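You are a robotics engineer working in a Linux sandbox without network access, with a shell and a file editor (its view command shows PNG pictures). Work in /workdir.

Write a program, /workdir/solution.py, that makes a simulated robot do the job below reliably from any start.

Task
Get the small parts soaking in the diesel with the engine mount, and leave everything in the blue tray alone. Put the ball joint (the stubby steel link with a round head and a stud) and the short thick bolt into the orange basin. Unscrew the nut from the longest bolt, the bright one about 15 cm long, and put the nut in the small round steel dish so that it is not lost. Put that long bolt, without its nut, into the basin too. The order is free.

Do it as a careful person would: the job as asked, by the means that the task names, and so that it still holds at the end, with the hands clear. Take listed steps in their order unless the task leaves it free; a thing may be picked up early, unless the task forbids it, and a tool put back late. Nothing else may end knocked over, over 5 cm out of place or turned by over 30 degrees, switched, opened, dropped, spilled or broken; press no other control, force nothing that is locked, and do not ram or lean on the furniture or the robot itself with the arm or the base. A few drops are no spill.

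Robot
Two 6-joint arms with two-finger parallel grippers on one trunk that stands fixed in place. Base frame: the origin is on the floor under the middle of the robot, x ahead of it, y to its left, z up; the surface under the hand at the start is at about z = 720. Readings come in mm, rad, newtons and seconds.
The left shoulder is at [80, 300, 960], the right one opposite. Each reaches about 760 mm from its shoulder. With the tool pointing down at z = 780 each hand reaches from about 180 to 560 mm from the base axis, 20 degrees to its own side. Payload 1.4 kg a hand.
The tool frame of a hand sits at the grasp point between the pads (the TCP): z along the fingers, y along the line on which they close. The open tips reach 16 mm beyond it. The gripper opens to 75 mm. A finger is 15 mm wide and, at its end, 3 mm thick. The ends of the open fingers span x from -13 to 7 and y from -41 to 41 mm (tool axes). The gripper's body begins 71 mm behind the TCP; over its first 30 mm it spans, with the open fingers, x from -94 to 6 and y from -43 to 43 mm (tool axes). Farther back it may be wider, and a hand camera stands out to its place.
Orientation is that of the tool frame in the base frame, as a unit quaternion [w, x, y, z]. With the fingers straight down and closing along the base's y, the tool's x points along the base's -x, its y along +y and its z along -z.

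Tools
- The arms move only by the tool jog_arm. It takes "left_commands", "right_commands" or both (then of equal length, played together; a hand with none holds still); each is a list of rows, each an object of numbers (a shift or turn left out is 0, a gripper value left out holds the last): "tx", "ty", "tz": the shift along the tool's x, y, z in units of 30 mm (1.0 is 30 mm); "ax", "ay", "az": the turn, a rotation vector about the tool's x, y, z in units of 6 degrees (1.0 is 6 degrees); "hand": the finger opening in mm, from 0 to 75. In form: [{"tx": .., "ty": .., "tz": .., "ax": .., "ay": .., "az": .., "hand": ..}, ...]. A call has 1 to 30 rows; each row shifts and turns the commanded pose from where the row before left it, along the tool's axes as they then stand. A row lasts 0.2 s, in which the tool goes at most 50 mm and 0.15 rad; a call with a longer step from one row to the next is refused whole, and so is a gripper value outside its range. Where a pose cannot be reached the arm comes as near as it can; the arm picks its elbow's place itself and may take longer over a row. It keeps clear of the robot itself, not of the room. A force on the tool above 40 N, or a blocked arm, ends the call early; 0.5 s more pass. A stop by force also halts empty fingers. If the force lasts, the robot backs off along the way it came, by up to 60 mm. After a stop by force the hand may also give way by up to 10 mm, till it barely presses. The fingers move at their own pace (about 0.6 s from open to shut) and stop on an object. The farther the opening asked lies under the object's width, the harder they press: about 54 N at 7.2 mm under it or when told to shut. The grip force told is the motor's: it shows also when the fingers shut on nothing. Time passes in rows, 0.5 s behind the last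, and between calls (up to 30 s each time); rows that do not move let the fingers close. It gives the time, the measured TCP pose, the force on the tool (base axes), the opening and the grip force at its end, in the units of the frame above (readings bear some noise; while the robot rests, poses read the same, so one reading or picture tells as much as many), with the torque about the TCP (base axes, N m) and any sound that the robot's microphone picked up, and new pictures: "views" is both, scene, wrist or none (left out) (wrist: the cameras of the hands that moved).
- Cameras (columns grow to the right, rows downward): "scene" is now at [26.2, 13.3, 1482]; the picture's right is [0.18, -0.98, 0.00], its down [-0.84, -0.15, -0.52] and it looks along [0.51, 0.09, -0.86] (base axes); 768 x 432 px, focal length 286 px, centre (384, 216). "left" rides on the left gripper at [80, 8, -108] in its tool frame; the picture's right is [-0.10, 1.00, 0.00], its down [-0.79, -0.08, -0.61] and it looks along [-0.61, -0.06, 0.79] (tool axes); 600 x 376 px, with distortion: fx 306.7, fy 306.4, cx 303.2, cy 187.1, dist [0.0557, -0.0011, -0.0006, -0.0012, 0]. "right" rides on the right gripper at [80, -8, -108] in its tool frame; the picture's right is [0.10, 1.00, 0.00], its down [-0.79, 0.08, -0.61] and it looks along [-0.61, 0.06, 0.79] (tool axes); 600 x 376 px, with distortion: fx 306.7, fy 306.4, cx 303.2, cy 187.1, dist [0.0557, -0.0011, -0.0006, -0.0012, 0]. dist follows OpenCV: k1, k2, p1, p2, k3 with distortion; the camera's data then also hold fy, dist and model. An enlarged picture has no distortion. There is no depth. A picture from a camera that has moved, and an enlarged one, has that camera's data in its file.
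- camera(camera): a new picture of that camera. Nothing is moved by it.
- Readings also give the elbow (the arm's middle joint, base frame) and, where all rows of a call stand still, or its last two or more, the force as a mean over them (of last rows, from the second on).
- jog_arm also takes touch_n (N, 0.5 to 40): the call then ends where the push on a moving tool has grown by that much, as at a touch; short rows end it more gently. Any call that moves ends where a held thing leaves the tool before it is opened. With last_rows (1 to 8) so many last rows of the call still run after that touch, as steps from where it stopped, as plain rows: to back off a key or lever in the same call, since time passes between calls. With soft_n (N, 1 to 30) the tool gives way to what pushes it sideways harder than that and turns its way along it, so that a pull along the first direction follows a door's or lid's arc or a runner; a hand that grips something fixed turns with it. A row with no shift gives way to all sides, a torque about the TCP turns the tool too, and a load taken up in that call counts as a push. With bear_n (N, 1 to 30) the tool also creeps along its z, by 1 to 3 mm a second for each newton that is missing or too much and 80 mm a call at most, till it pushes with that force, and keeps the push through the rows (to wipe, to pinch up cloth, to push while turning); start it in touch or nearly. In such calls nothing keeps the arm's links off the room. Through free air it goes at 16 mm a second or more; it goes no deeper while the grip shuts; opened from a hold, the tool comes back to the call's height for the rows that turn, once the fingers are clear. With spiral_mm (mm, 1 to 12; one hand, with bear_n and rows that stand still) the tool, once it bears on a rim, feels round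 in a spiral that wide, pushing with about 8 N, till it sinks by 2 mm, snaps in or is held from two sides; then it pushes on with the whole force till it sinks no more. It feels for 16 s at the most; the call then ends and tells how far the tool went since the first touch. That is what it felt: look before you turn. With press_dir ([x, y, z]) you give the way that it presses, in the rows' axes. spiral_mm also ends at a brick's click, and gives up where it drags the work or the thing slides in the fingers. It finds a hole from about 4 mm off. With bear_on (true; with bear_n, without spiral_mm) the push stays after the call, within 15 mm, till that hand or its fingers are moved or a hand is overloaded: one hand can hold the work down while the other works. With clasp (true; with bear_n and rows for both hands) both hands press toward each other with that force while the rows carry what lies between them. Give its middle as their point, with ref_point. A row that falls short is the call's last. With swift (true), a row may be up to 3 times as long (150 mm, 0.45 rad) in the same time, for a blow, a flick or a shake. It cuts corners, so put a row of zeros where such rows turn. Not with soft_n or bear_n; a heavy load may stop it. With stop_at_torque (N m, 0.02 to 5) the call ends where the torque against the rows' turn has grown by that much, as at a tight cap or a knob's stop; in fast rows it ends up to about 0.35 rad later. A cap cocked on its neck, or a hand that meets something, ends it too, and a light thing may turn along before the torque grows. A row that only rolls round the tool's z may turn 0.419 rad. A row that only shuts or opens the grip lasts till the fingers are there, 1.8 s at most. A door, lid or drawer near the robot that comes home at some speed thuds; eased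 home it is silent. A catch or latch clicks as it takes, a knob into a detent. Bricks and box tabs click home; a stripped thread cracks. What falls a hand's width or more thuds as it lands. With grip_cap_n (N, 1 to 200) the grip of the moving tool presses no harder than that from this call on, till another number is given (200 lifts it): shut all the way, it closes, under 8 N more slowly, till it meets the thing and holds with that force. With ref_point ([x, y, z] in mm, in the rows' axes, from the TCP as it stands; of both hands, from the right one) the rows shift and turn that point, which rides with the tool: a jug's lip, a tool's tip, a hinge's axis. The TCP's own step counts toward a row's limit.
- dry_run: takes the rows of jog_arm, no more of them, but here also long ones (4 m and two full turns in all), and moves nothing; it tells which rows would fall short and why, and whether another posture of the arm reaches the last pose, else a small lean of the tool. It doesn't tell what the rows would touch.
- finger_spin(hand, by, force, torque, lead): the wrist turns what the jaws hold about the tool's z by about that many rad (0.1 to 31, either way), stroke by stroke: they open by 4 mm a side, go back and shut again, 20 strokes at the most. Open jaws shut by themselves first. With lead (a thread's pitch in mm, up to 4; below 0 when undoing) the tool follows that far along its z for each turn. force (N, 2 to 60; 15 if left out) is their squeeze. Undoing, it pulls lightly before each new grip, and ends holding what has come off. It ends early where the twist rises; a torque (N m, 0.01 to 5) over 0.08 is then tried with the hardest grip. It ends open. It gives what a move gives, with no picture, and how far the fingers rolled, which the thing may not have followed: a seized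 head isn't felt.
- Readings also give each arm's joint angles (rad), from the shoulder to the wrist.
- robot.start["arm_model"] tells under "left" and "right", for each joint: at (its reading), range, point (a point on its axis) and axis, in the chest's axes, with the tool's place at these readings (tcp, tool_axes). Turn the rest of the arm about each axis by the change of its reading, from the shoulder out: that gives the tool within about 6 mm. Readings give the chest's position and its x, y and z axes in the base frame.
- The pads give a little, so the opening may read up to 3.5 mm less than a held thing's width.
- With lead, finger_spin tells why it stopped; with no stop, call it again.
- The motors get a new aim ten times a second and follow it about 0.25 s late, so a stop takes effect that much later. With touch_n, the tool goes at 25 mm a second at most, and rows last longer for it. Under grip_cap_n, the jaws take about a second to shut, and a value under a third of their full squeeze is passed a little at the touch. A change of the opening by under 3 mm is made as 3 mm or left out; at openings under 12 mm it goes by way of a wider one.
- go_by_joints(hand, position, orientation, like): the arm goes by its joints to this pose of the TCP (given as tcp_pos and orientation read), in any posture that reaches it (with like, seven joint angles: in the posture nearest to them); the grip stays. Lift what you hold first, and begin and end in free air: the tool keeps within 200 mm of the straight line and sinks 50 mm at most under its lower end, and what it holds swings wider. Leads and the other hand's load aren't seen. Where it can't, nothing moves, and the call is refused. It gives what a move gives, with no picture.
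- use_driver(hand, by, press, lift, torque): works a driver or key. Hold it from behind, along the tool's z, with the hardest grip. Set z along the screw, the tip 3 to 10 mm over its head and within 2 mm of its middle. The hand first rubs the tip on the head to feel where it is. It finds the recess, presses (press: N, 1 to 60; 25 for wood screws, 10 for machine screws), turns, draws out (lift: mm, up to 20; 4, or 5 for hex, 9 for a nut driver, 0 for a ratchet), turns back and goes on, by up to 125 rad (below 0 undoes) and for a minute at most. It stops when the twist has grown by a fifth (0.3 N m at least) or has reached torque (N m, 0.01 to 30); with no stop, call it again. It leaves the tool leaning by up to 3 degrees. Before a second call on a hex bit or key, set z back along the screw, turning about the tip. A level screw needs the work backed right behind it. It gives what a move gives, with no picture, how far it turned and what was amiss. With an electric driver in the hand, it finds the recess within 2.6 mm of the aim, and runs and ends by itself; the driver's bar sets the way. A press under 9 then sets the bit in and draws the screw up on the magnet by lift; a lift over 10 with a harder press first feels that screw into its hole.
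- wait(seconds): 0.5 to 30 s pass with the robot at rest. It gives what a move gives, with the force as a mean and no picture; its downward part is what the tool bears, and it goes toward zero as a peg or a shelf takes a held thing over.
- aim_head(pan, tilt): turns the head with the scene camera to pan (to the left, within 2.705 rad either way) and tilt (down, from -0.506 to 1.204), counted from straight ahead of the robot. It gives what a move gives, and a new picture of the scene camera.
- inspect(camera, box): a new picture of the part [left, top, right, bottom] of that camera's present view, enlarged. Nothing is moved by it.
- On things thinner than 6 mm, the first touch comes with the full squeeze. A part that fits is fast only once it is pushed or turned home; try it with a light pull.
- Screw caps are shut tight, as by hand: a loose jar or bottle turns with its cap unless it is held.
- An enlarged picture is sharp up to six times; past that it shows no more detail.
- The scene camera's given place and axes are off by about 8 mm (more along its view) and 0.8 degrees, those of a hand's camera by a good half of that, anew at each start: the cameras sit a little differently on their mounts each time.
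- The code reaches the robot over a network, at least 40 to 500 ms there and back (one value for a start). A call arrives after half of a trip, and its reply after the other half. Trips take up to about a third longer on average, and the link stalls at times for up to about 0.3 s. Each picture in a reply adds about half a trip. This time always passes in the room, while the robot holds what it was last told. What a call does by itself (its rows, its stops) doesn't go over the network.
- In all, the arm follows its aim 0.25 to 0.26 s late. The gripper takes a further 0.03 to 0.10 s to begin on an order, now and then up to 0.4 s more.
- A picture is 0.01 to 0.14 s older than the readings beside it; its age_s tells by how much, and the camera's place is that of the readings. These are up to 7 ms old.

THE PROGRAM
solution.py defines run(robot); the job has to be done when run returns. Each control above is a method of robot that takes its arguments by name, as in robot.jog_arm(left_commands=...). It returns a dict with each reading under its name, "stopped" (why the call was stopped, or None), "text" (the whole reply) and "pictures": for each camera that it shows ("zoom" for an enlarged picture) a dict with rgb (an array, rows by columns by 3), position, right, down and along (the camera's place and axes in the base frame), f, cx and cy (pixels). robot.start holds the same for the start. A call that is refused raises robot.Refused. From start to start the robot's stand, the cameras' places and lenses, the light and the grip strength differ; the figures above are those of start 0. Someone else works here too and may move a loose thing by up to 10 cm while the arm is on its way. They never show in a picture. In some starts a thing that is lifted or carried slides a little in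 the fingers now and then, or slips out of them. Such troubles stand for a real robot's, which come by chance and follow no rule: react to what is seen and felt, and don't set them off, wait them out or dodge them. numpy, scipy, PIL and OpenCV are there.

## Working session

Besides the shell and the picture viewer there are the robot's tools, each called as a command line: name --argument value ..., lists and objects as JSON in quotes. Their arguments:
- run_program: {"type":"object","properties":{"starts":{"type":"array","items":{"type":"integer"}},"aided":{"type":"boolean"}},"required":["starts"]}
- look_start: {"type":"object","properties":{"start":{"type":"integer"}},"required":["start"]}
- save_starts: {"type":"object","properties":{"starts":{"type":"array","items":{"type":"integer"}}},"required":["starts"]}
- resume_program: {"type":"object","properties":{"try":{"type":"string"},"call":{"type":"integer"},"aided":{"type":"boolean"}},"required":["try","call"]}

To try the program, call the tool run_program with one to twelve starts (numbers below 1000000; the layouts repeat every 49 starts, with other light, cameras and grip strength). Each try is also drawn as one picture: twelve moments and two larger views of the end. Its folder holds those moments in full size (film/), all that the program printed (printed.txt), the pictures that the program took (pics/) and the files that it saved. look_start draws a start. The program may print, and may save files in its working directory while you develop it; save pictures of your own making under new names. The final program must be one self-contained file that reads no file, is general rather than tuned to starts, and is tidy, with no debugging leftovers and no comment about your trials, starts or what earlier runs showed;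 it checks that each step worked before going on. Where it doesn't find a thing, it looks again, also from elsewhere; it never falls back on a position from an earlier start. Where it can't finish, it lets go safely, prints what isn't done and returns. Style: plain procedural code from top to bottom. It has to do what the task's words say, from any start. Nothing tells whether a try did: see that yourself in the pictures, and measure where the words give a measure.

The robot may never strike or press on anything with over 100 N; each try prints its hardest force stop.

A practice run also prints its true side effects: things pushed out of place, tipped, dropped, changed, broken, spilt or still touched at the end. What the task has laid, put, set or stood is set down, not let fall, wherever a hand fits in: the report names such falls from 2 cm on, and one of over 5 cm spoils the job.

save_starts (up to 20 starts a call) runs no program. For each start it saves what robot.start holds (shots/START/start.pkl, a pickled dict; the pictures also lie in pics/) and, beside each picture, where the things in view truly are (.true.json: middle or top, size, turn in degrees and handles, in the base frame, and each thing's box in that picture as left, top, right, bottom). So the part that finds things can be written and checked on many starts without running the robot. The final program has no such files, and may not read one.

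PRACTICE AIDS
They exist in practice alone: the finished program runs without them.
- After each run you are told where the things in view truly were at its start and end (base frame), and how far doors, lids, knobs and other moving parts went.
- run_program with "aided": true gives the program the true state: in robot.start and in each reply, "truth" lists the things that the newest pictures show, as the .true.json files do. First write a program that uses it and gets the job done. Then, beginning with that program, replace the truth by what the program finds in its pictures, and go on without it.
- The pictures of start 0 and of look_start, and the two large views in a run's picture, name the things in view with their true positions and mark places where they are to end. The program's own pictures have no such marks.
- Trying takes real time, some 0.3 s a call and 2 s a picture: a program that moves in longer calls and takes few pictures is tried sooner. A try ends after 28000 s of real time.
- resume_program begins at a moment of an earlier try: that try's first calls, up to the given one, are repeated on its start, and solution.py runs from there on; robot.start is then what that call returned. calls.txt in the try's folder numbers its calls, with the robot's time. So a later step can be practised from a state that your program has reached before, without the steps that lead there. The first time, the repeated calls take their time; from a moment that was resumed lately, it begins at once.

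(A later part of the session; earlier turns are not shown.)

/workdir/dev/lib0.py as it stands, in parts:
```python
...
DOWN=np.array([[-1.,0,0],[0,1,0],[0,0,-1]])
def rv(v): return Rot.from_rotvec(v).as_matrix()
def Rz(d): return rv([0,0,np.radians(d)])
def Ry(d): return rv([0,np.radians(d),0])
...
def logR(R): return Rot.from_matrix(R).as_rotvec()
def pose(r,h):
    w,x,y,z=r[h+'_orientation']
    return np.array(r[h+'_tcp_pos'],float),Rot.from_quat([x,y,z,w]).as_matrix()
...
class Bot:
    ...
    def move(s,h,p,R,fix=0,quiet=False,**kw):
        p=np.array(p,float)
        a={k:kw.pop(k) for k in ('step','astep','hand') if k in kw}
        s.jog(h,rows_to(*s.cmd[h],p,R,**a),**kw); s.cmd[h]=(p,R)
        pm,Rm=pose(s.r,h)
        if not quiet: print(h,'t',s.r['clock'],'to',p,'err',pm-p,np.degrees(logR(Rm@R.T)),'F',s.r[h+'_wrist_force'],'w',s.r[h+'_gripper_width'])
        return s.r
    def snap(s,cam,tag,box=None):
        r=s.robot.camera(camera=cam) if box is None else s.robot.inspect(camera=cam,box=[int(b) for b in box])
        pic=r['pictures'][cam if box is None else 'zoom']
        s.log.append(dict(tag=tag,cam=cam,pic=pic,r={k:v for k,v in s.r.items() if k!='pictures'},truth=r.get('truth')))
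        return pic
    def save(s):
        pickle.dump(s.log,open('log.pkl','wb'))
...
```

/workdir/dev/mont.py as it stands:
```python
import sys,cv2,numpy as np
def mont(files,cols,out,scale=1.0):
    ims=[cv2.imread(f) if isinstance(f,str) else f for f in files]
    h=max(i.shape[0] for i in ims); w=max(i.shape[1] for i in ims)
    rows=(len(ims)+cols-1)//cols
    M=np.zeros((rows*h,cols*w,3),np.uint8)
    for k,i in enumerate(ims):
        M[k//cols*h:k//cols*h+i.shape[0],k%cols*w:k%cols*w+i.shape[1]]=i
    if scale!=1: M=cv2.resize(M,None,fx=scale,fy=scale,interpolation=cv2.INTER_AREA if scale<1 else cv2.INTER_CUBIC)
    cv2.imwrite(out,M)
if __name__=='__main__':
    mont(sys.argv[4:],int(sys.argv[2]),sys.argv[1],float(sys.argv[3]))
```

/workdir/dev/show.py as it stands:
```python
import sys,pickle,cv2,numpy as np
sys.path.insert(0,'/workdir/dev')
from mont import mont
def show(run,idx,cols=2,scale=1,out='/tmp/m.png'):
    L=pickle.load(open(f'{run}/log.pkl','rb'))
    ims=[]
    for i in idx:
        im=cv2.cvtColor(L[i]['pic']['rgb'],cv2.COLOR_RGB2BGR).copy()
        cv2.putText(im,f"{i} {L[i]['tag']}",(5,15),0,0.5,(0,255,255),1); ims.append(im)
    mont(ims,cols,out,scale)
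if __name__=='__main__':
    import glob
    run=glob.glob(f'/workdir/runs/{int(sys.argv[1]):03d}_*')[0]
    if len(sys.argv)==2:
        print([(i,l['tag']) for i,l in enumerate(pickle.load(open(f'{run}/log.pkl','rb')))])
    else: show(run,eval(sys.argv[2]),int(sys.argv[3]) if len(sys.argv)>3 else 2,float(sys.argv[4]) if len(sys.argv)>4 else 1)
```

View /tmp/m.png

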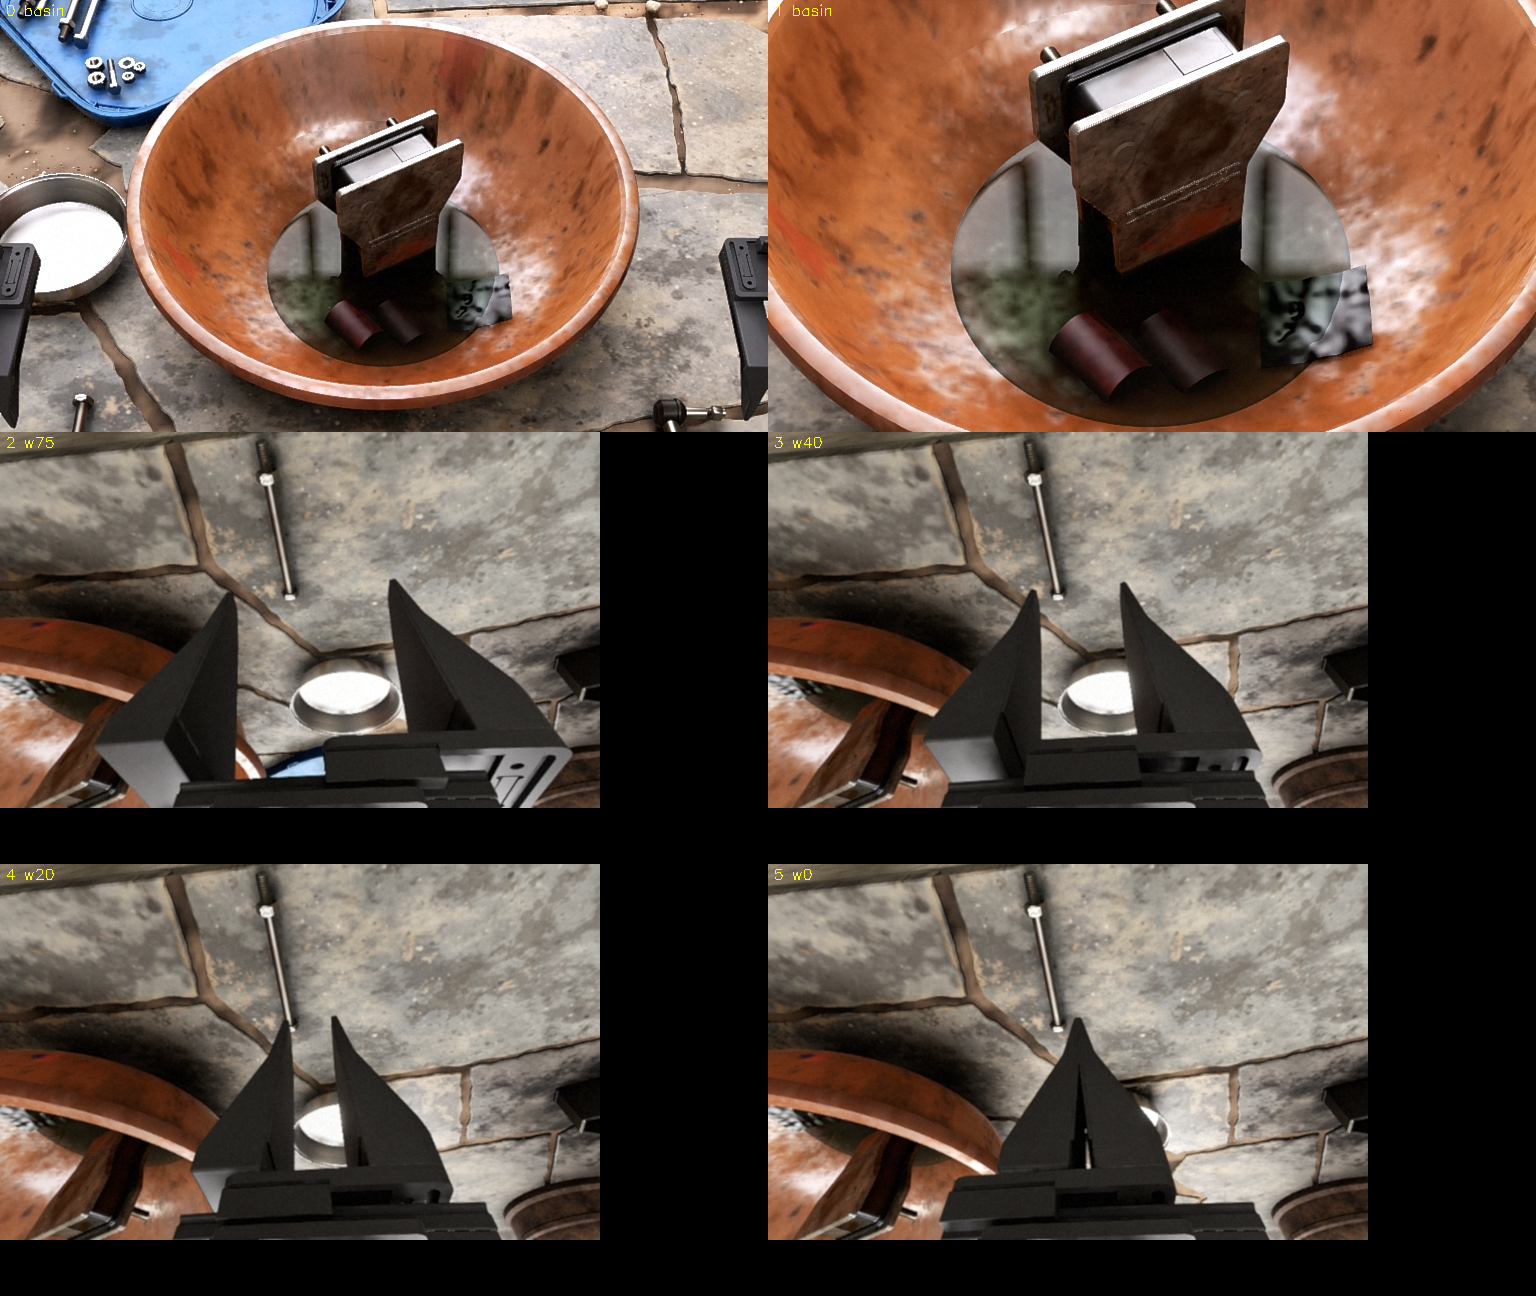

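```bash
cd /workdir; cat > dev/e2.py <<'E'
def run(robot):
    b=Bot(robot)
    b.move('left',[300,520,960],Rz(45)@DOWN,quiet=True)
    b.move('right',[300,-520,960],Rz(-45)@DOWN,quiet=True)
    r=robot.aim_head(pan=0.0,tilt=1.0); sc=r['pictures']['scene']
    b.snap('scene','full')
    for v in (70,140,210,280):
        for u in (230,350,470):
            b.snap('scene','tile',[u-32,v-10,u+128,v+80])
    rng=np.random.default_rng(int(robot.start['left_tcp_pos'][0]*10))
    for h,sg in(('left',1),('right',-1)):
        y0=230 if h=='left' else -300
        b.move(h,[400,y0,900],DOWN,quiet=True); b.snap(h,'p')
        for p,R in [([400,y0,830],DOWN),([400,y0,770],DOWN),([400,y0,770],Rz(30)@DOWN),([400,y0,770],Rz(-30)@DOWN),([400,y0,770],DOWN),([370,y0,770],DOWN),([400,y0,770],DOWN),([400,y0+30,770],DOWN),([400,y0,770],DOWN),
                    ([400,y0,900],DOWN),([400,y0,900],Ry(15)@DOWN),([400,y0,900],Ry(30)@DOWN),([400,y0,900],Ry(15)@DOWN),([400,y0,900],DOWN),([420,y0,900],Rz(45)@DOWN),([420,y0,900],Rz(90)@DOWN),([420,y0,900],Rz(45)@DOWN),([420,y0,900],DOWN),([420,y0,900],Rz(-45)@DOWN),([420,y0,900],Rz(-90)@DOWN),([420,y0,900],DOWN),([500,y0+sg*100,930],DOWN),([320,y0,930],DOWN)]:
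            b.move(h,p,R,quiet=True); b.snap(h,'p')
        b.move(h,[300,520*sg,960],Rz(45*sg)@DOWN,quiet=True)
    b.save()
E
cat dev/lib0.py dev/e2.py > solution.py
```

```text
(no output)
```

run_program --starts '[5,11]' --aided true

```text
start 5: the program ran to its end; ended at 124 s after 114 calls; force stops 0; side effects: none; picture: runs/006_start5/film.png
truly, at the start (base frame, mm): ball joint middle [456.0, -303.0, 730.0], turned -90.0 degrees; wash basin middle [640.0, -50.0, 789.0], turned -90.0 degrees; thick short bolt middle [389.0, -220.0, 727.0], turned -90.0 degrees; longest bolt middle [427.0, 220.0, 728.0], turned -90.0 degrees; ball stud middle [479.0, -334.0, 732.0], turned to -0.0 degrees (shut 0.0, open 22.0); bolt nut middle [378.0, 220.0, 728.0], turned -90.0 degrees; wash rag middle [599.0, -141.0, 733.0], its own corners [[570.0, -169.0, 750.0], [632.0, -170.0, 740.0], [629.0, -111.0, 724.0], [568.0, -110.0, 729.0]], 96% lying open; steel parts dish middle [670.0, 270.0, 741.0], turned -90.0 degrees; emery paper middle [578.0, -23.0, 734.0], its own corners [[570.0, -52.0, 724.0], [609.0, -20.0, 724.0], [583.0, 7.0, 724.0], [545.0, -26.0, 730.0]], 83% lying open; engine mount middle [687.0, -47.0, 793.0], turned 120.0 degrees; stud nut middle [680.0, -10.0, 832.0], turned 120.0 degrees; mount bracket middle [650.0, 646.0, 745.0], turned -90.0 degrees
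truly, at the end (base frame, mm): ball joint middle [456.0, -303.0, 730.0], turned -90.0 degrees; wash basin middle [640.0, -50.0, 789.0], turned -90.0 degrees; thick short bolt middle [389.0, -220.0, 727.0], turned -90.0 degrees; longest bolt middle [427.0, 220.0, 728.0], turned -90.0 degrees; ball stud middle [479.0, -334.0, 732.0], turned to -0.0 degrees (shut 0.0, open 22.0); bolt nut middle [378.0, 220.0, 728.0], turned -90.0 degrees; mount bracket middle [650.0, 646.0, 745.0], turned -90.0 degrees
truly, parts that move: ball stud turns from 0 (shut) to 22 (open) degrees: -0 at the start, -0 to -0 on the way, -0 at the end

start 11: the program ran to its end; ended at 97 s after 114 calls; force stops 0; side effects: none; picture: runs/006_start11/film.png
truly, at the start (base frame, mm): ball joint middle [456.0, -303.0, 730.0], turned -90.0 degrees; wash basin middle [640.0, -50.0, 789.0], turned -90.0 degrees; thick short bolt middle [389.0, -220.0, 727.0], turned -90.0 degrees; longest bolt middle [427.0, 220.0, 728.0], turned -90.0 degrees; ball stud middle [479.0, -334.0, 732.0], turned to -0.0 degrees (shut 0.0, open 22.0); bolt nut middle [378.0, 220.0, 728.0], turned -90.0 degrees; wash rag middle [599.0, -141.0, 733.0], its own corners [[570.0, -169.0, 750.0], [632.0, -170.0, 740.0], [629.0, -111.0, 724.0], [568.0, -110.0, 729.0]], 96% lying open; steel parts dish middle [670.0, 270.0, 741.0], turned -90.0 degrees; emery paper middle [578.0, -23.0, 734.0], its own corners [[570.0, -52.0, 724.0], [609.0, -20.0, 724.0], [583.0, 7.0, 724.0], [545.0, -26.0, 730.0]], 83% lying open; engine mount middle [687.0, -47.0, 793.0], turned 120.0 degrees; stud nut middle [680.0, -10.0, 832.0], turned 120.0 degrees; mount bracket middle [650.0, 646.0, 745.0],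 turned -90.0 degrees
truly, at the end (base frame, mm): ball joint middle [456.0, -303.0, 730.0], turned -90.0 degrees; wash basin middle [640.0, -50.0, 789.0], turned -90.0 degrees; thick short bolt middle [389.0, -220.0, 727.0], turned -90.0 degrees; longest bolt middle [427.0, 220.0, 728.0], turned -90.0 degrees; ball stud middle [479.0, -334.0, 732.0], turned to -0.0 degrees (shut 0.0, open 22.0); bolt nut middle [378.0, 220.0, 728.0], turned -90.0 degrees; mount bracket middle [650.0, 646.0, 745.0], turned -90.0 degrees
truly, parts that move: ball stud turns from 0 (shut) to 22 (open) degrees: -0 at the start, -0 to -0 on the way, -0 at the end
```

```bash
cd /workdir; ls runs; python3 dev/show.py 6 "[0,4,8,11,13,15]"
```

```text
004_start0
005_start1
006_start11
006_start5
```

View /tmp/m.png

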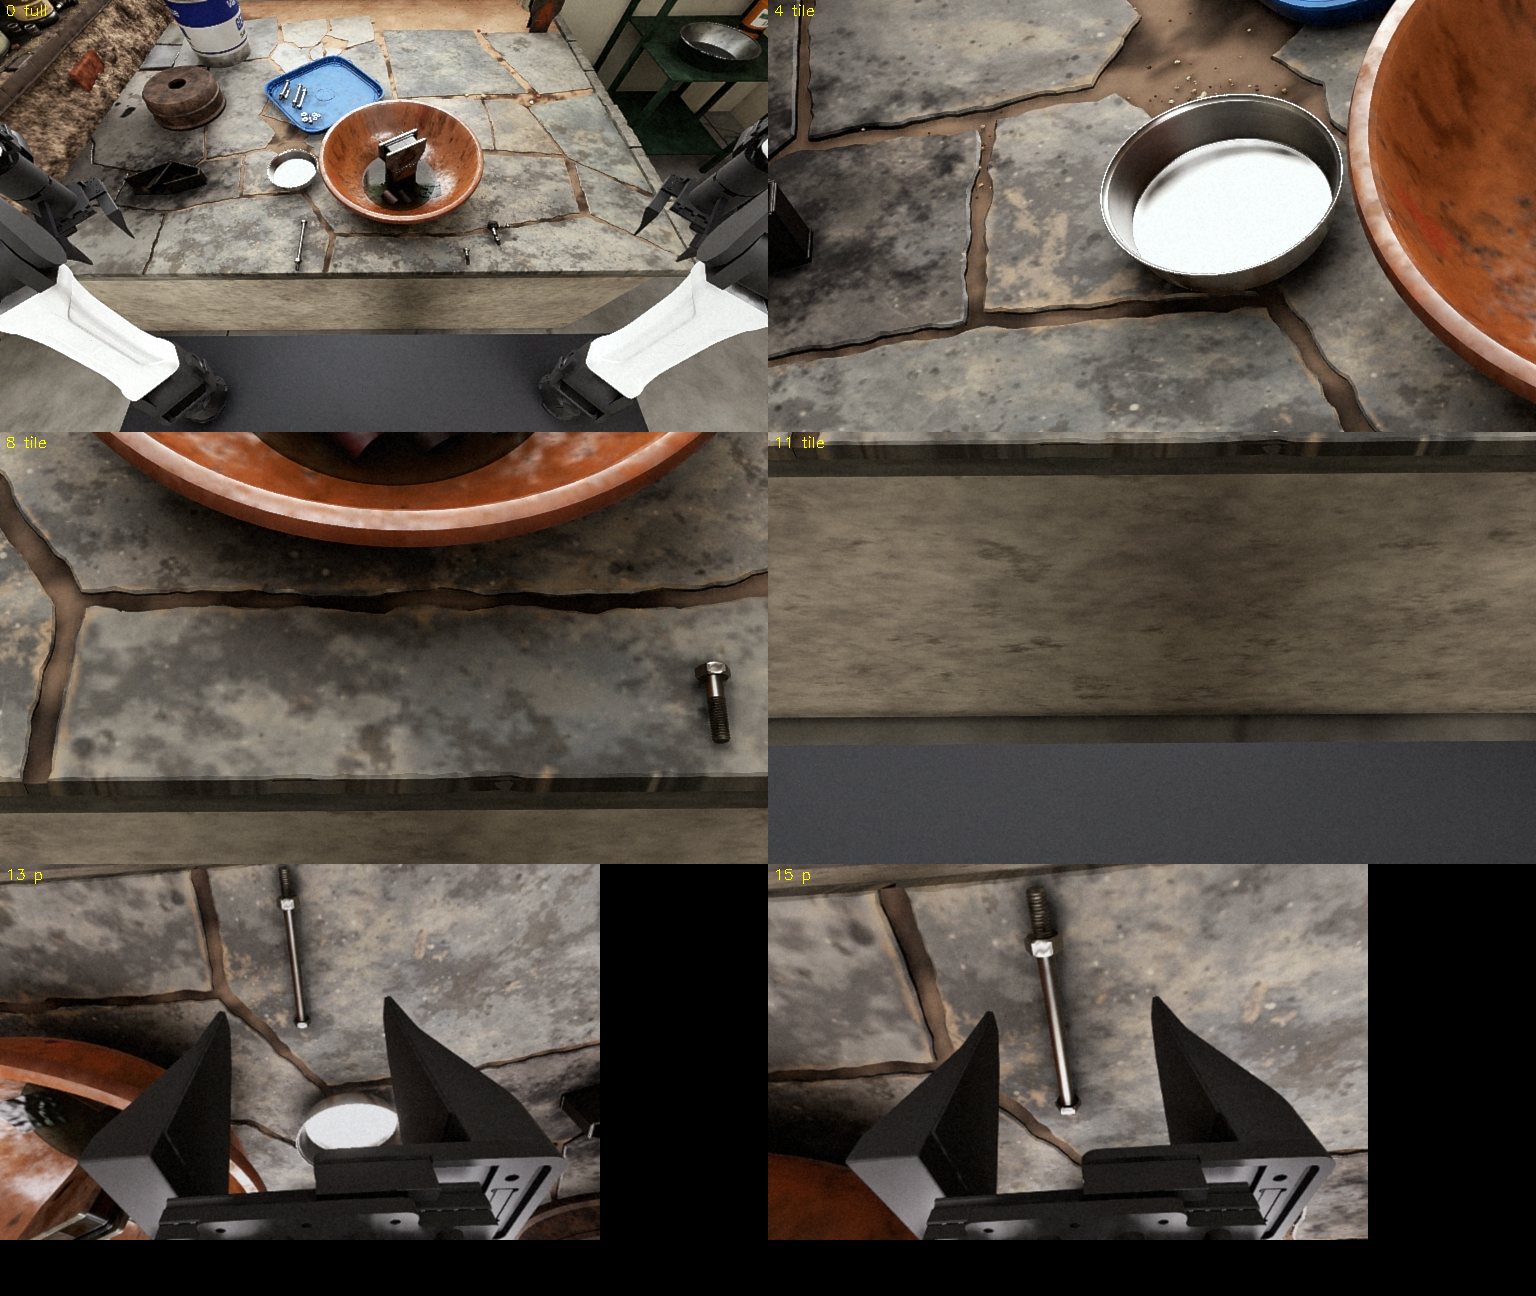

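```bash
cd /workdir; cat > dev/vis.py <<'E'
import sys; sys.path.insert(0,'/workdir/dev')
from lib0 import *
from scipy.optimize import least_squares
def camR(p): return np.array([p['right'],p['down'],p['along']]).T
def setcam(p,pos,R):
    q=dict(p); q['position']=pos; q['right'],q['down'],q['along']=R.T; return q
def proj(p,P):
    c=(np.asarray(P,float)-p['position'])@camR(p)
    z=np.maximum(c[...,2],1e-3); x=c[...,0]/z; y=c[...,1]/z
    if p.get('dist') is not None:
        k1,k2,p1,p2,k3=p['dist']; r2=np.minimum(x*x+y*y,4); k=1+r2*(k1+r2*(k2+r2*k3))
        x,y=x*k+2*p1*x*y+p2*(r2+2*x*x), y*k+p1*(r2+2*y*y)+2*p2*x*y
    return np.stack([p['cx']+p['f']*x,p['cy']+p.get('fy',p['f'])*y],-1)
def rays(p,uv):
    uv=np.asarray(uv,float)
    x=(uv[...,0]-p['cx'])/p['f']; y=(uv[...,1]-p['cy'])/p.get('fy',p['f'])
    if p.get('dist') is not None:
        k1,k2,p1,p2,k3=p['dist']; x0,y0=x,y
        for _ in range(8):
            r2=x*x+y*y; k=1+r2*(k1+r2*(k2+r2*k3))
            x,y=(x0-2*p1*x*y-p2*(r2+2*x*x))/k,(y0-p1*(r2+2*y*y)-2*p2*x*y)/k
    return np.stack([x,y,np.ones_like(x)],-1)@camR(p).T
def onplane(p,uv,z):
    d=rays(p,uv); return p['position']+d*((z-p['position'][2])/d[...,2])[...,None]
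def ortho(p,x0,x1,y0,y1,z=720,res=0.5,img=None):
    # rows: x decreasing, cols: y decreasing
    X,Y=np.meshgrid(np.arange(x1,x0,-res),np.arange(y1,y0,-res),indexing='ij')
    uv=proj(p,np.stack([X,Y,np.full_like(X,z)],-1)).astype(np.float32)
    im=p['rgb'] if img is None else img
    h,w=im.shape[:2]
    ok=(uv[...,0]>0)&(uv[...,0]<w-1)&(uv[...,1]>0)&(uv[...,1]<h-1)
    return cv2.remap(im,uv[...,0],uv[...,1],cv2.INTER_LINEAR),ok
def save(im,f='/tmp/m.png'): cv2.imwrite(f,cv2.cvtColor(im,cv2.COLOR_RGB2BGR) if im.ndim==3 else im)
E
cat > dev/a1.py <<'E'
from vis import *
ims=[]
for run in ('006_start5','006_start11'):
    L=pickle.load(open(f'runs/{run}/log.pkl','rb'))
    M=None
    for l in L[1:13]:
        o,ok=ortho(l['pic'],330,560,-400,300,728,0.5)
        if M is None: M=np.zeros_like(o)
        M[ok]=o[ok]
    for x,y in ((500,220),(354,220),(378,220),(389+21,-220),(389-21,-220),(479,-300),(479,-334)):
        cv2.drawMarker(M,(int((300-y)*2),int((560-x)*2)),(0,255,0),0,10)
    ims.append(M)
save(np.vstack(ims))
E
PYTHONPATH=dev python3 dev/a1.py
```

```text
Traceback (most recent call last):
  File "/workdir/dev/a1.py", line 1, in <module>
    from vis import *
  File "/workdir/dev/vis.py", line 2, in <module>
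    from lib0 import *
  File "/workdir/dev/lib0.py", line 2, in <module>
    import numpy as np, cv2
ModuleNotFoundError: No module named 'cv2'
```

View /tmp/m.png

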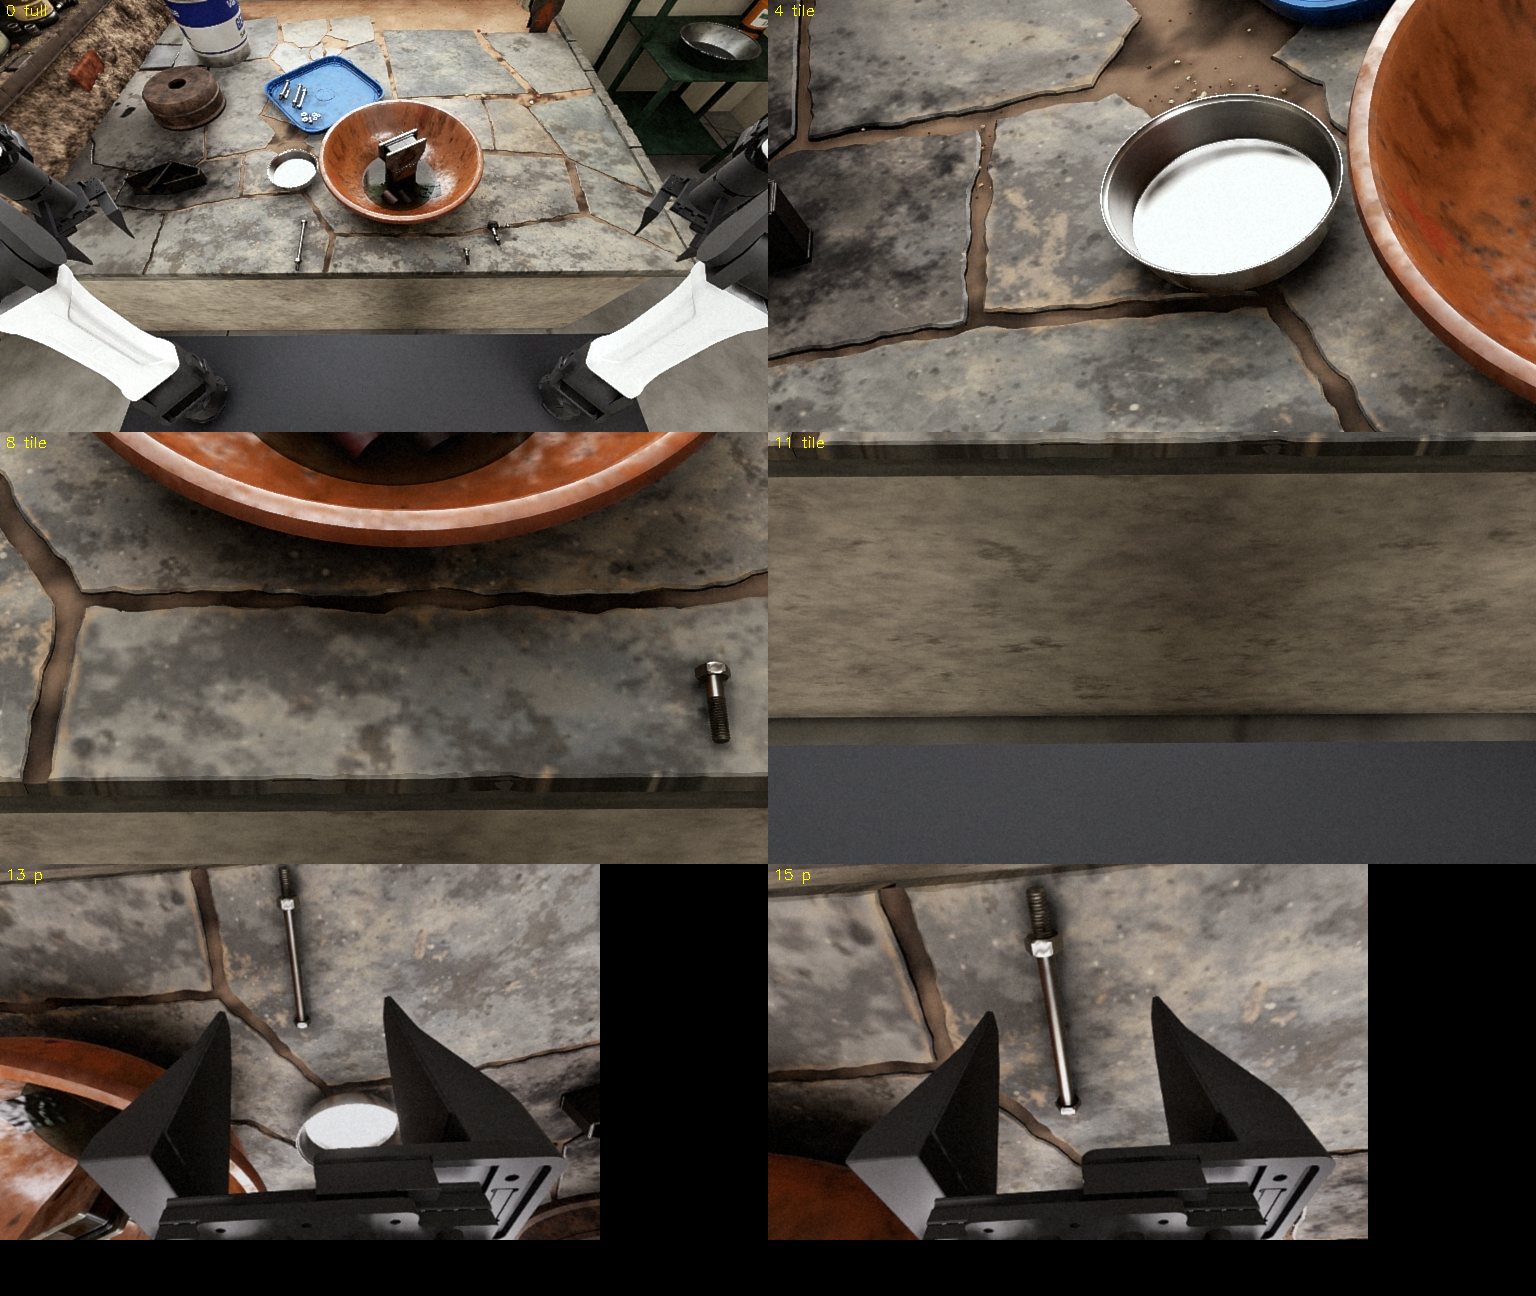

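```bash
cd /workdir; echo $PYTHONPATH; rm /tmp/m.png; python3 dev/a1.py
```

```text
(no output)
```

View /tmp/m.png

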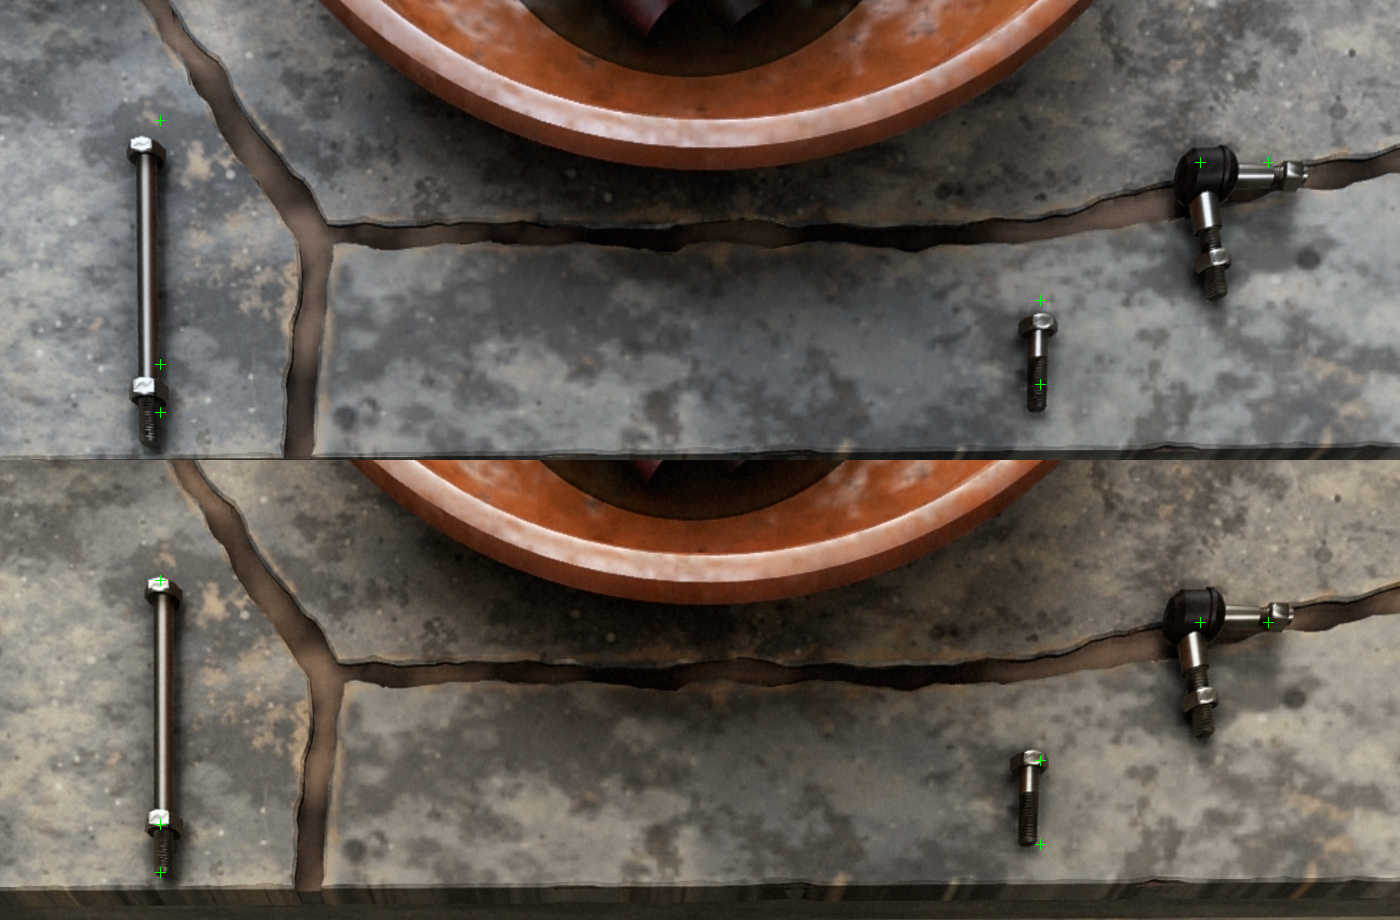

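```bash
cd /workdir; cat > dev/reg.py <<'E'
from vis import *
RES=1.0
def bandpass(rgb,ok):
    g=np.log(cv2.cvtColor(rgb,cv2.COLOR_RGB2GRAY).astype(np.float32)+12); m=ok.astype(np.float32)
    bl=lambda s: cv2.GaussianBlur(g*m,(0,0),s)/np.maximum(cv2.GaussianBlur(m,(0,0),s),1e-3)
    return (bl(1.0)-bl(7))*m
BOX=(250,900,-600,600)
def make_map(pics):
    M=None
    for p in pics:
        o,ok=ortho(p,*BOX,720,RES,cv2.GaussianBlur(p['rgb'],(0,0),0.7))
        if M is None: M=np.zeros_like(o); OK=np.zeros_like(ok)
        M[ok]=o[ok]; OK|=ok
    return M,bandpass(M,OK)
def handmask(p):
    h,w=p['rgb'].shape[:2]
    m=np.ones((h,w),np.uint8)*255
    cv2.fillPoly(m,[np.array([(0,376),(0,290),(200,135),(400,120),(600,290),(600,376)])],0)
    return m
def register(p,B,verbose=False):
    mask=handmask(p); q=p; n=0
    for search in (45,8,4):
        o,ok=ortho(q,*BOX,720,RES)
        m,_=ortho(q,*BOX,720,RES,mask); ok&=m>250
        X,Y=np.meshgrid(np.arange(BOX[1],BOX[0],-RES),np.arange(BOX[3],BOX[2],-RES),indexing='ij')
        ok&=np.hypot(X-q['position'][0],Y-q['position'][1])<1.3*(q['position'][2]-720)
        A=bandpass(o,ok); hw=18
        inner=cv2.erode(ok.astype(np.uint8),np.ones((2*hw+1,2*hw+1)))
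        cand=[(i,j) for i in range(hw+search,A.shape[0]-hw-search,12) for j in range(hw+search,A.shape[1]-hw-search,12) if inner[i,j]]
        cand=cand[::max(1,len(cand)//200)]
        P=[];U=[]
        for i,j in cand:
            c=cv2.matchTemplate(B[i-hw-search:i+hw+search+1,j-hw-search:j+hw+search+1],A[i-hw:i+hw+1,j-hw:j+hw+1],cv2.TM_CCOEFF_NORMED)
            a,b=np.unravel_index(c.argmax(),c.shape)
            if c[a,b]<0.5 or a in(0,2*search) or b in (0,2*search): continue
            da=0.5*(c[a-1,b]-c[a+1,b])/(c[a-1,b]-2*c[a,b]+c[a+1,b]); db=0.5*(c[a,b-1]-c[a,b+1])/(c[a,b-1]-2*c[a,b]+c[a,b+1])
            U.append([X[i,j],Y[i,j],720]); P.append([X[i,j]-(a+da-search)*RES,Y[i,j]-(b+db-search)*RES,720])
        P=np.array(P);U=np.array(U)
        if len(P)<10: return None,0,0
        H,inl=cv2.findHomography(U[:,:2],P[:,:2],cv2.RANSAC,2.5 if search>10 else 1.0); inl=inl.ravel()>0
        d=(U[inl]-q['position'])@camR(q); P=P[inl]
        def res(x):
            R=rv(x[3:])@camR(p); c=p['position']+x[:3]; D=d@R.T
            return np.r_[(c+D*((720-c[2])/D[:,2])[:,None]-P)[:,:2].ravel(),x[:3]/50,x[3:]/0.3]
        s=least_squares(res,np.zeros(6),loss='soft_l1',f_scale=0.5,x_scale=[1,1,1,.005,.005,.005])
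        q=setcam(p,p['position']+s.x[:3],rv(s.x[3:])@camR(p))
    return q,inl.sum(),np.sqrt(np.mean(s.fun[:-6]**2))
if __name__=='__main__':
    L=pickle.load(open('runs/006_start11/log.pkl','rb'))
    M,B=make_map([l['pic'] for l in L[1:13]])
    out={}
    for run in ('006_start5','006_start11'):
        L=pickle.load(open(f'runs/{run}/log.pkl','rb'))
        for l in L[13:]:
            p=l['pic'];h=l['cam']; q,n,e=register(p,B)
            t,R=pose(l['r'],h)
            if q is None: print('fail'); continue
            dR=camR(q)@camR(p).T; t2=q['position']+dR@(t-p['position'])
            out.setdefault((run,h),[]).append((np.array(l['r'][h+'_joint angles']),t,R,t2,dR@R))
            print(h[0],t.round(),np.degrees(logR(R@DOWN.T)).round(),'dt',(t2-t).round(1),'dR',np.degrees(logR(dR)).round(1),n,round(e,2))
    pickle.dump(out,open('/tmp/reg.pkl','wb'))
E
time python3 dev/reg.py | sed 's/  */ /g'
```

```text
l [399. 230. 902.] [-0. -0. -0.] dt [-1.8 -0.1 -4.5] dR [-0.7 1.1 -2.7] 280 0.22
l [403. 229. 835.] [-0. -1. -0.] dt [-3. -1. -3.1] dR [-0.7 1.2 -2.9] 138 0.22
l [404. 230. 775.] [-0. -1. 0.] dt [-2.9 -0.4 -1.3] dR [-0.6 1.4 -2.9] 50 0.28
l [398. 230. 766.] [ 0. 1. 30.] dt [-5.5 -3.1 2. ] dR [ 0.5 0.7 -3.1] 23 0.32
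l [403. 230. 771.] [ 0. -0. -29.] dt [-2. 1.8 -1.4] dR [-1.1 1.1 -2.8] 25 0.12
l [400. 229. 771.] [ 0. 0. -0.] dt [-3.3 -1. -1.5] dR [-0.7 1.2 -3.1] 48 0.35
l [370. 232. 766.] [0. 1. 0.] dt [-1.7 -1.6 -1.6] dR [ 0.6 3.1 -2.3] 18 0.43
l [404. 228. 774.] [-0. -1. 0.] dt [-2.7 -1.2 -1.5] dR [-0.5 1.4 -3. ] 46 0.26
l [402. 258. 771.] [0. 0. 0.] dt [-3.8 -1.7 -1.3] dR [-1.1 0.7 -3.1] 45 0.27
l [402. 230. 774.] [ 0. -0. -0.] dt [-2.5 0.6 -1.3] dR [-0.6 1.4 -2.8] 49 0.26
l [398. 230. 892.] [ 0. 1. -0.] dt [-1.2 -0. -4.9] dR [-0.7 1.2 -2.7] 254 0.2
l [399. 228. 901.] [ 0. 14. -0.] dt [-0.2 -1.4 -4.3] dR [-1.5 0.9 -2.6] 218 0.25
l [399. 228. 900.] [ 0. 18. 0.] dt [-0.1 -1.2 -4. ] dR [-1.7 1. -2.5] 196 0.3
l [400. 230. 895.] [-0. 4. -0.] dt [-1.3 0.2 -4.9] dR [-1. 1.1 -2.6] 270 0.21
l [399. 231. 896.] [ -0. -11. -0.] dt [-2.5 0.5 -5.5] dR [-0. 1.3 -2.8] 271 0.24
l [418. 228. 900.] [ -4. -11. 44.] dt [-3.7 -2.7 -4.7] dR [-0.3 1.7 -3.2] 159 0.26
l [418. 230. 898.] [-8. -9. 89.] dt [-4. -3.7 -5.5] dR [-0.5 1.4 -3.2] 90 0.22
l [417. 231. 902.] [ -5. -11. 45.] dt [-3.3 -0.5 -4.6] dR [-0.3 1.6 -2.8] 158 0.27
l [418. 230. 903.] [ -0. -12. 1.] dt [-3.2 0.4 -5.6] dR [-0. 1.3 -2.8] 276 0.23
l [418. 229. 900.] [ 4. -11. -44.] dt [-0.9 1.6 -6.4] dR [-0.1 1.4 -2.9] 111 0.28
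l [419. 231. 899.] [ 9. -8. -89.] dt [ 1.5 3.1 -5.1] dR [-0.7 1.7 -3.2] 54 0.3
l [418. 229. 902.] [ 0. -12. -1.] dt [-3.5 -1.1 -5.6] dR [ 0. 1.2 -3.1] 271 0.21
l [490. 330. 951.] [ 0. -12. 0.] dt [-4.8 -4.3 -8. ] dR [-0.5 1. -3. ] 144 0.3
l [316. 230. 911.] [ -0. -11. -0.] dt [-0.6 -0.9 -5.4] dR [ 0.1 1.4 -2.8] 269 0.19
r [ 398. -301. 900.] [ 0. 0. -0.] dt [ 7.2 12.3 -6. ] dR [-0.2 -1.8 2.1] 271 0.25
r [ 401. -300. 835.] [ 0. -1. -0.] dt [ 7.1 12.5 -4.7] dR [-0.2 -1.9 2.2] 132 0.18
r [ 404. -300. 774.] [ 0. -1. -0.] dt [ 6.7 11.8 -4.3] dR [-0.1 -2.3 2.2] 44 0.24
r [ 400. -302. 768.] [ 0. 0. 30.] dt [ 2.1 12.9 -2. ] dR [ 0.5 -2.2 2.3] 24 0.13
r [ 400. -300. 768.] [ -0. 0. -30.] dt [ 6.3 10.2 -3.1] dR [-0.3 -3.2 2.3] 21 0.33
r [ 400. -301. 771.] [-0. 0. -1.] dt [ 6.6 11.2 -4.7] dR [-0.2 -2.2 2.1] 41 0.24
r [ 368. -300. 767.] [ 0. 1. -0.] dt [ 7.4 13.7 -3.6] dR [-1.1 -0.3 1.7] 31 0.4
r [ 401. -300. 771.] [ 0. -0. -0.] dt [ 6.7 11.5 -4.3] dR [-0.2 -2.3 2.2] 40 0.23
r [ 401. -271. 770.] [ 0. -0. 0.] dt [ 6.8 11.9 -4.4] dR [-0.1 -1.7 2.1] 35 0.17
r [ 402. -299. 770.] [ 0. -0. -0.] dt [ 6.8 12.9 -4.5] dR [-0.1 -2.2 2.4] 43 0.23
r [ 397. -298. 892.] [0. 1. 0.] dt [ 6.9 12.7 -6.4] dR [-0.2 -2. 2.2] 257 0.27
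r [ 399. -299. 902.] [-0. 14. -0.] dt [ 6.4 13.5 -10.5] dR [ 0.3 -2.3 2.3] 231 0.31
r [ 398. -299. 900.] [-0. 19. -0.] dt [ 6. 13.2 -11.8] dR [ 0.4 -2.2 2.3] 188 0.31
r [ 400. -300. 896.] [ 0. 5. -0.] dt [ 6.7 13.4 -7.4] dR [-0.1 -2. 2.4] 261 0.27
r [ 399. -299. 897.] [ 0. -10. -0.] dt [ 7.7 14.2 -2.7] dR [-0.7 -1.7 2.2] 234 0.32
r [ 416. -302. 904.] [ -4. -10. 44.] dt [ 1.9 14.1 -4.2] dR [-0.6 -2.1 2.1] 159 0.25
r [ 418. -300. 900.] [-8. -8. 89.] dt [-0.1 11.8 -3.4] dR [-0.5 -1.8 2.4] 69 0.24
r [ 417. -300. 903.] [ -4. -11. 45.] dt [ 2.1 16.2 -4.9] dR [-0.8 -2.2 2.3] 151 0.26
r [ 417. -300. 904.] [ -0. -11. 0.] dt [ 7.6 15.1 -2.5] dR [-0.8 -1.6 2.3] 246 0.24
r [ 419. -300. 900.] [ 4. -10. -45.] dt [10.1 8.3 -2.8] dR [-0.5 -1.8 2.5] 158 0.2
r [ 419. -299. 900.] [ 8. -8. -90.] dt [ 8.8 3.7 -2.5] dR [-0.7 -2.2 2.5] 108 0.2
r [ 418. -300. 904.] [ 0. -11. -0.] dt [ 7.9 13.5 -2.6] dR [-0.8 -1.5 1.9] 238 0.23
r [ 490. -400. 949.] [ -0. -11. 0.] dt [ 7.1 14.5 -3.9] dR [-1.2 -1.5 2.3] 262 0.17
r [ 315. -300. 912.] [ 0. -11. 0.] dt [ 9.5 12.7 -2.2] dR [-0.6 -1.8 2. ] 265 0.22
l [398. 231. 902.] [-0. -0. 0.] dt [ 4.5 0.4 -0.7] dR [-0.4 1.7 0.1] 300 0.22
l [402. 230. 834.] [-0. -1. 0.] dt [3.5 0.9 1.1] dR [-0.5 1.7 0.1] 144 0.23
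l [404. 229. 773.] [-0. -1. 0.] dt [3.4 0.7 2.7] dR [-0.4 2. 0.1] 55 0.28
l [399. 228. 766.] [ 0. 1. 29.] dt [1.5 1.5 3.1] dR [-0.5 1.8 0.1] 32 0.31
l [402. 231. 771.] [ -0. -0. -30.] dt [ 2. -0.5 1.8] dR [-0.4 2. -0.1] 35 0.2
l [399. 228. 771.] [-0. 0. -0.] dt [ 3.4 -0.8 2.3] dR [-0.4 2. -0.2] 45 0.3
l [370. 231. 767.] [0. 1. 0.] dt [3.5 1. 2.2] dR [-0.3 2.1 0.2] 43 0.38
l [401. 227. 774.] [-0. -1. 0.] dt [ 4. -0.6 2.4] dR [-0.4 1.8 -0.1] 57 0.27
l [401. 258. 772.] [-0. -0. 0.] dt [ 3.1 -1.8 2.5] dR [-0.7 2. -0.2] 39 0.24
l [398. 231. 772.] [-0. -0. -0.] dt [3.9 0.8 2.6] dR [-0.4 1.9 0. ] 48 0.26
l [398. 230. 894.] [0. 1. 0.] dt [ 5. 0.8 -1.2] dR [-0.4 1.7 0.2] 293 0.22
l [400. 229. 903.] [ 0. 14. 0.] dt [ 6.8 -1.2 -0.6] dR [-0.6 1.5 0.2] 243 0.25
l [399. 229. 900.] [ 0. 18. -0.] dt [ 8. -1.3 -0.7] dR [-0.6 1.7 0.3] 213 0.36
l [399. 230. 896.] [-0. 4. 0.] dt [ 5.3 0.7 -1. ] dR [-0.6 1.8 0.2] 282 0.23
l [398. 231. 897.] [ 0. -11. -0.] dt [ 2.4 0.8 -1.5] dR [-0.3 1.9 -0.1] 281 0.23
l [418. 229. 902.] [ -5. -11. 44.] dt [ 1.4 2.3 -1.2] dR [-0.2 2.4 -0.3] 149 0.18
l [418. 229. 900.] [-9. -9. 90.] dt [-0.1 6.1 -1.1] dR [-1.1 3.3 -0.2] 119 0.28
l [418. 231. 904.] [ -5. -11. 45.] dt [ 2. 4.2 -0.9] dR [-0.3 2.4 0. ] 138 0.18
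l [417. 231. 904.] [ -0. -12. 1.] dt [ 2. 0.7 -1.3] dR [-0.3 1.9 0. ] 267 0.22
l [417. 230. 900.] [ 4. -11. -44.] dt [ 0.5 -0.5 -2.7] dR [-0.9 2.1 -0.3] 131 0.28
l [418. 230. 899.] [ 8. -9. -89.] dt [-3.6 -2.8 -5.9] dR [-0.6 2. -0.2] 42 0.29
l [416. 229. 903.] [ 0. -12. -0.] dt [ 1.8 -1.2 -1.2] dR [-0.2 2. -0.4] 275 0.21
l [488. 330. 952.] [ 0. -12. 0.] dt [ 1.1 -4.3 -3.7] dR [-1.2 1.8 -0.3] 120 0.32
l [316. 228. 912.] [ -0. -11. 0.] dt [ 4.8 -0. -1.6] dR [-0. 1.9 -0. ] 302 0.23
r [ 397. -299. 901.] [ 0. -0. -0.] dt [ 3.8 9.6 -4.3] dR [-0.3 0.4 -1. ] 287 0.28
r [ 404. -300. 835.] [ 0. -1. -0.] dt [ 3. 9.9 -3.2] dR [-0.2 0.2 -0.8] 144 0.32
r [ 403. -300. 775.] [ 0. -1. -0.] dt [ 3.5 9.8 -3. ] dR [-0.1 0.1 -0.8] 45 0.25
r [ 399. -301. 768.] [ 0. 0. 29.] dt [ 1.3 8.8 -4.2] dR [-0.3 -0.5 -1.2] 22 0.12
r [ 400. -299. 768.] [ 0. 0. -29.] dt [ 4.2 10.5 -2.1] dR [-0.1 0.3 -0.7] 20 0.31
r [ 400. -302. 771.] [ 0. -0. -1.] dt [ 3.4 9. -2.7] dR [-0.2 0.4 -1. ] 38 0.24
r [ 368. -302. 766.] [ 0. 1. -1.] dt [ 3.9 11.2 -2. ] dR [-1.1 1.5 -1.4] 32 0.37
r [ 401. -302. 772.] [ 0. -1. -1.] dt [ 4.1 9.4 -2.8] dR [-0.1 0.1 -0.9] 44 0.27
r [ 401. -272. 772.] [ 0. -0. 0.] dt [ 3.9 8.9 -3. ] dR [-0.3 0.8 -0.8] 42 0.29
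r [ 402. -298. 772.] [ 0. -0. -0.] dt [ 3.5 10.8 -2.8] dR [-0.1 -0.1 -0.6] 44 0.25
r [ 397. -299. 894.] [ 0. 1. -0.] dt [ 4.1 11.1 -4.7] dR [-0.3 0.3 -0.7] 265 0.27
r [ 399. -299. 902.] [ 0. 14. -0.] dt [ 4.4 11.4 -4.9] dR [-0.5 0.1 -0.6] 219 0.28
r [ 398. -298. 900.] [ 0. 19. -0.] dt [ 4. 11.1 -4.9] dR [-0.6 -0.1 -0.5] 171 0.31
r [ 399. -299. 897.] [ 0. 5. -0.] dt [ 4.2 11.1 -4.7] dR [-0.3 0.3 -0.7] 273 0.3
r [ 399. -299. 897.] [ 0. -10. 0.] dt [ 3.7 11.4 -4.3] dR [-0.1 0.5 -0.7] 249 0.29
r [ 416. -300. 904.] [ -4. -11. 44.] dt [ 0.4 8.5 -5.9] dR [ 0.2 0.4 -1. ] 160 0.27
r [ 418. -301. 901.] [-8. -8. 89.] dt [ 1.5 3.9 -5. ] dR [ 0.4 1.3 -0.5] 73 0.23
r [ 417. -299. 903.] [ -4. -10. 46.] dt [ 0.3 10.1 -5.5] dR [ 0.1 0.4 -0.6] 157 0.25
r [ 417. -298. 903.] [ -0. -11. 0.] dt [ 3.9 12.3 -4. ] dR [-0.2 0.7 -0.7] 237 0.25
r [ 418. -299. 899.] [ 4. -10. -44.] dt [ 6.9 10. -4.8] dR [-0.3 0.6 -0.6] 135 0.2
r [ 418. -299. 900.] [ 8. -8. -89.] dt [ 8.2 7.6 -5.9] dR [-0.7 0.6 -0.7] 121 0.19
r [ 416. -301. 903.] [ 0. -11. -1.] dt [ 3.9 10.3 -3.7] dR [-0.1 0.6 -1. ] 244 0.23
r [ 491. -398. 949.] [ -0. -11. -0.] dt [ 4. 14.8 -5.2] dR [-0. 0.8 -0.8] 255 0.18
r [ 316. -299. 913.] [ 1. -10. 0.] dt [ 5.1 9.7 -4. ] dR [-0. 0.4 -1. ] 263 0.23
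real	1m1.823s
user	0m54.061s
sys	0m9.624s
```

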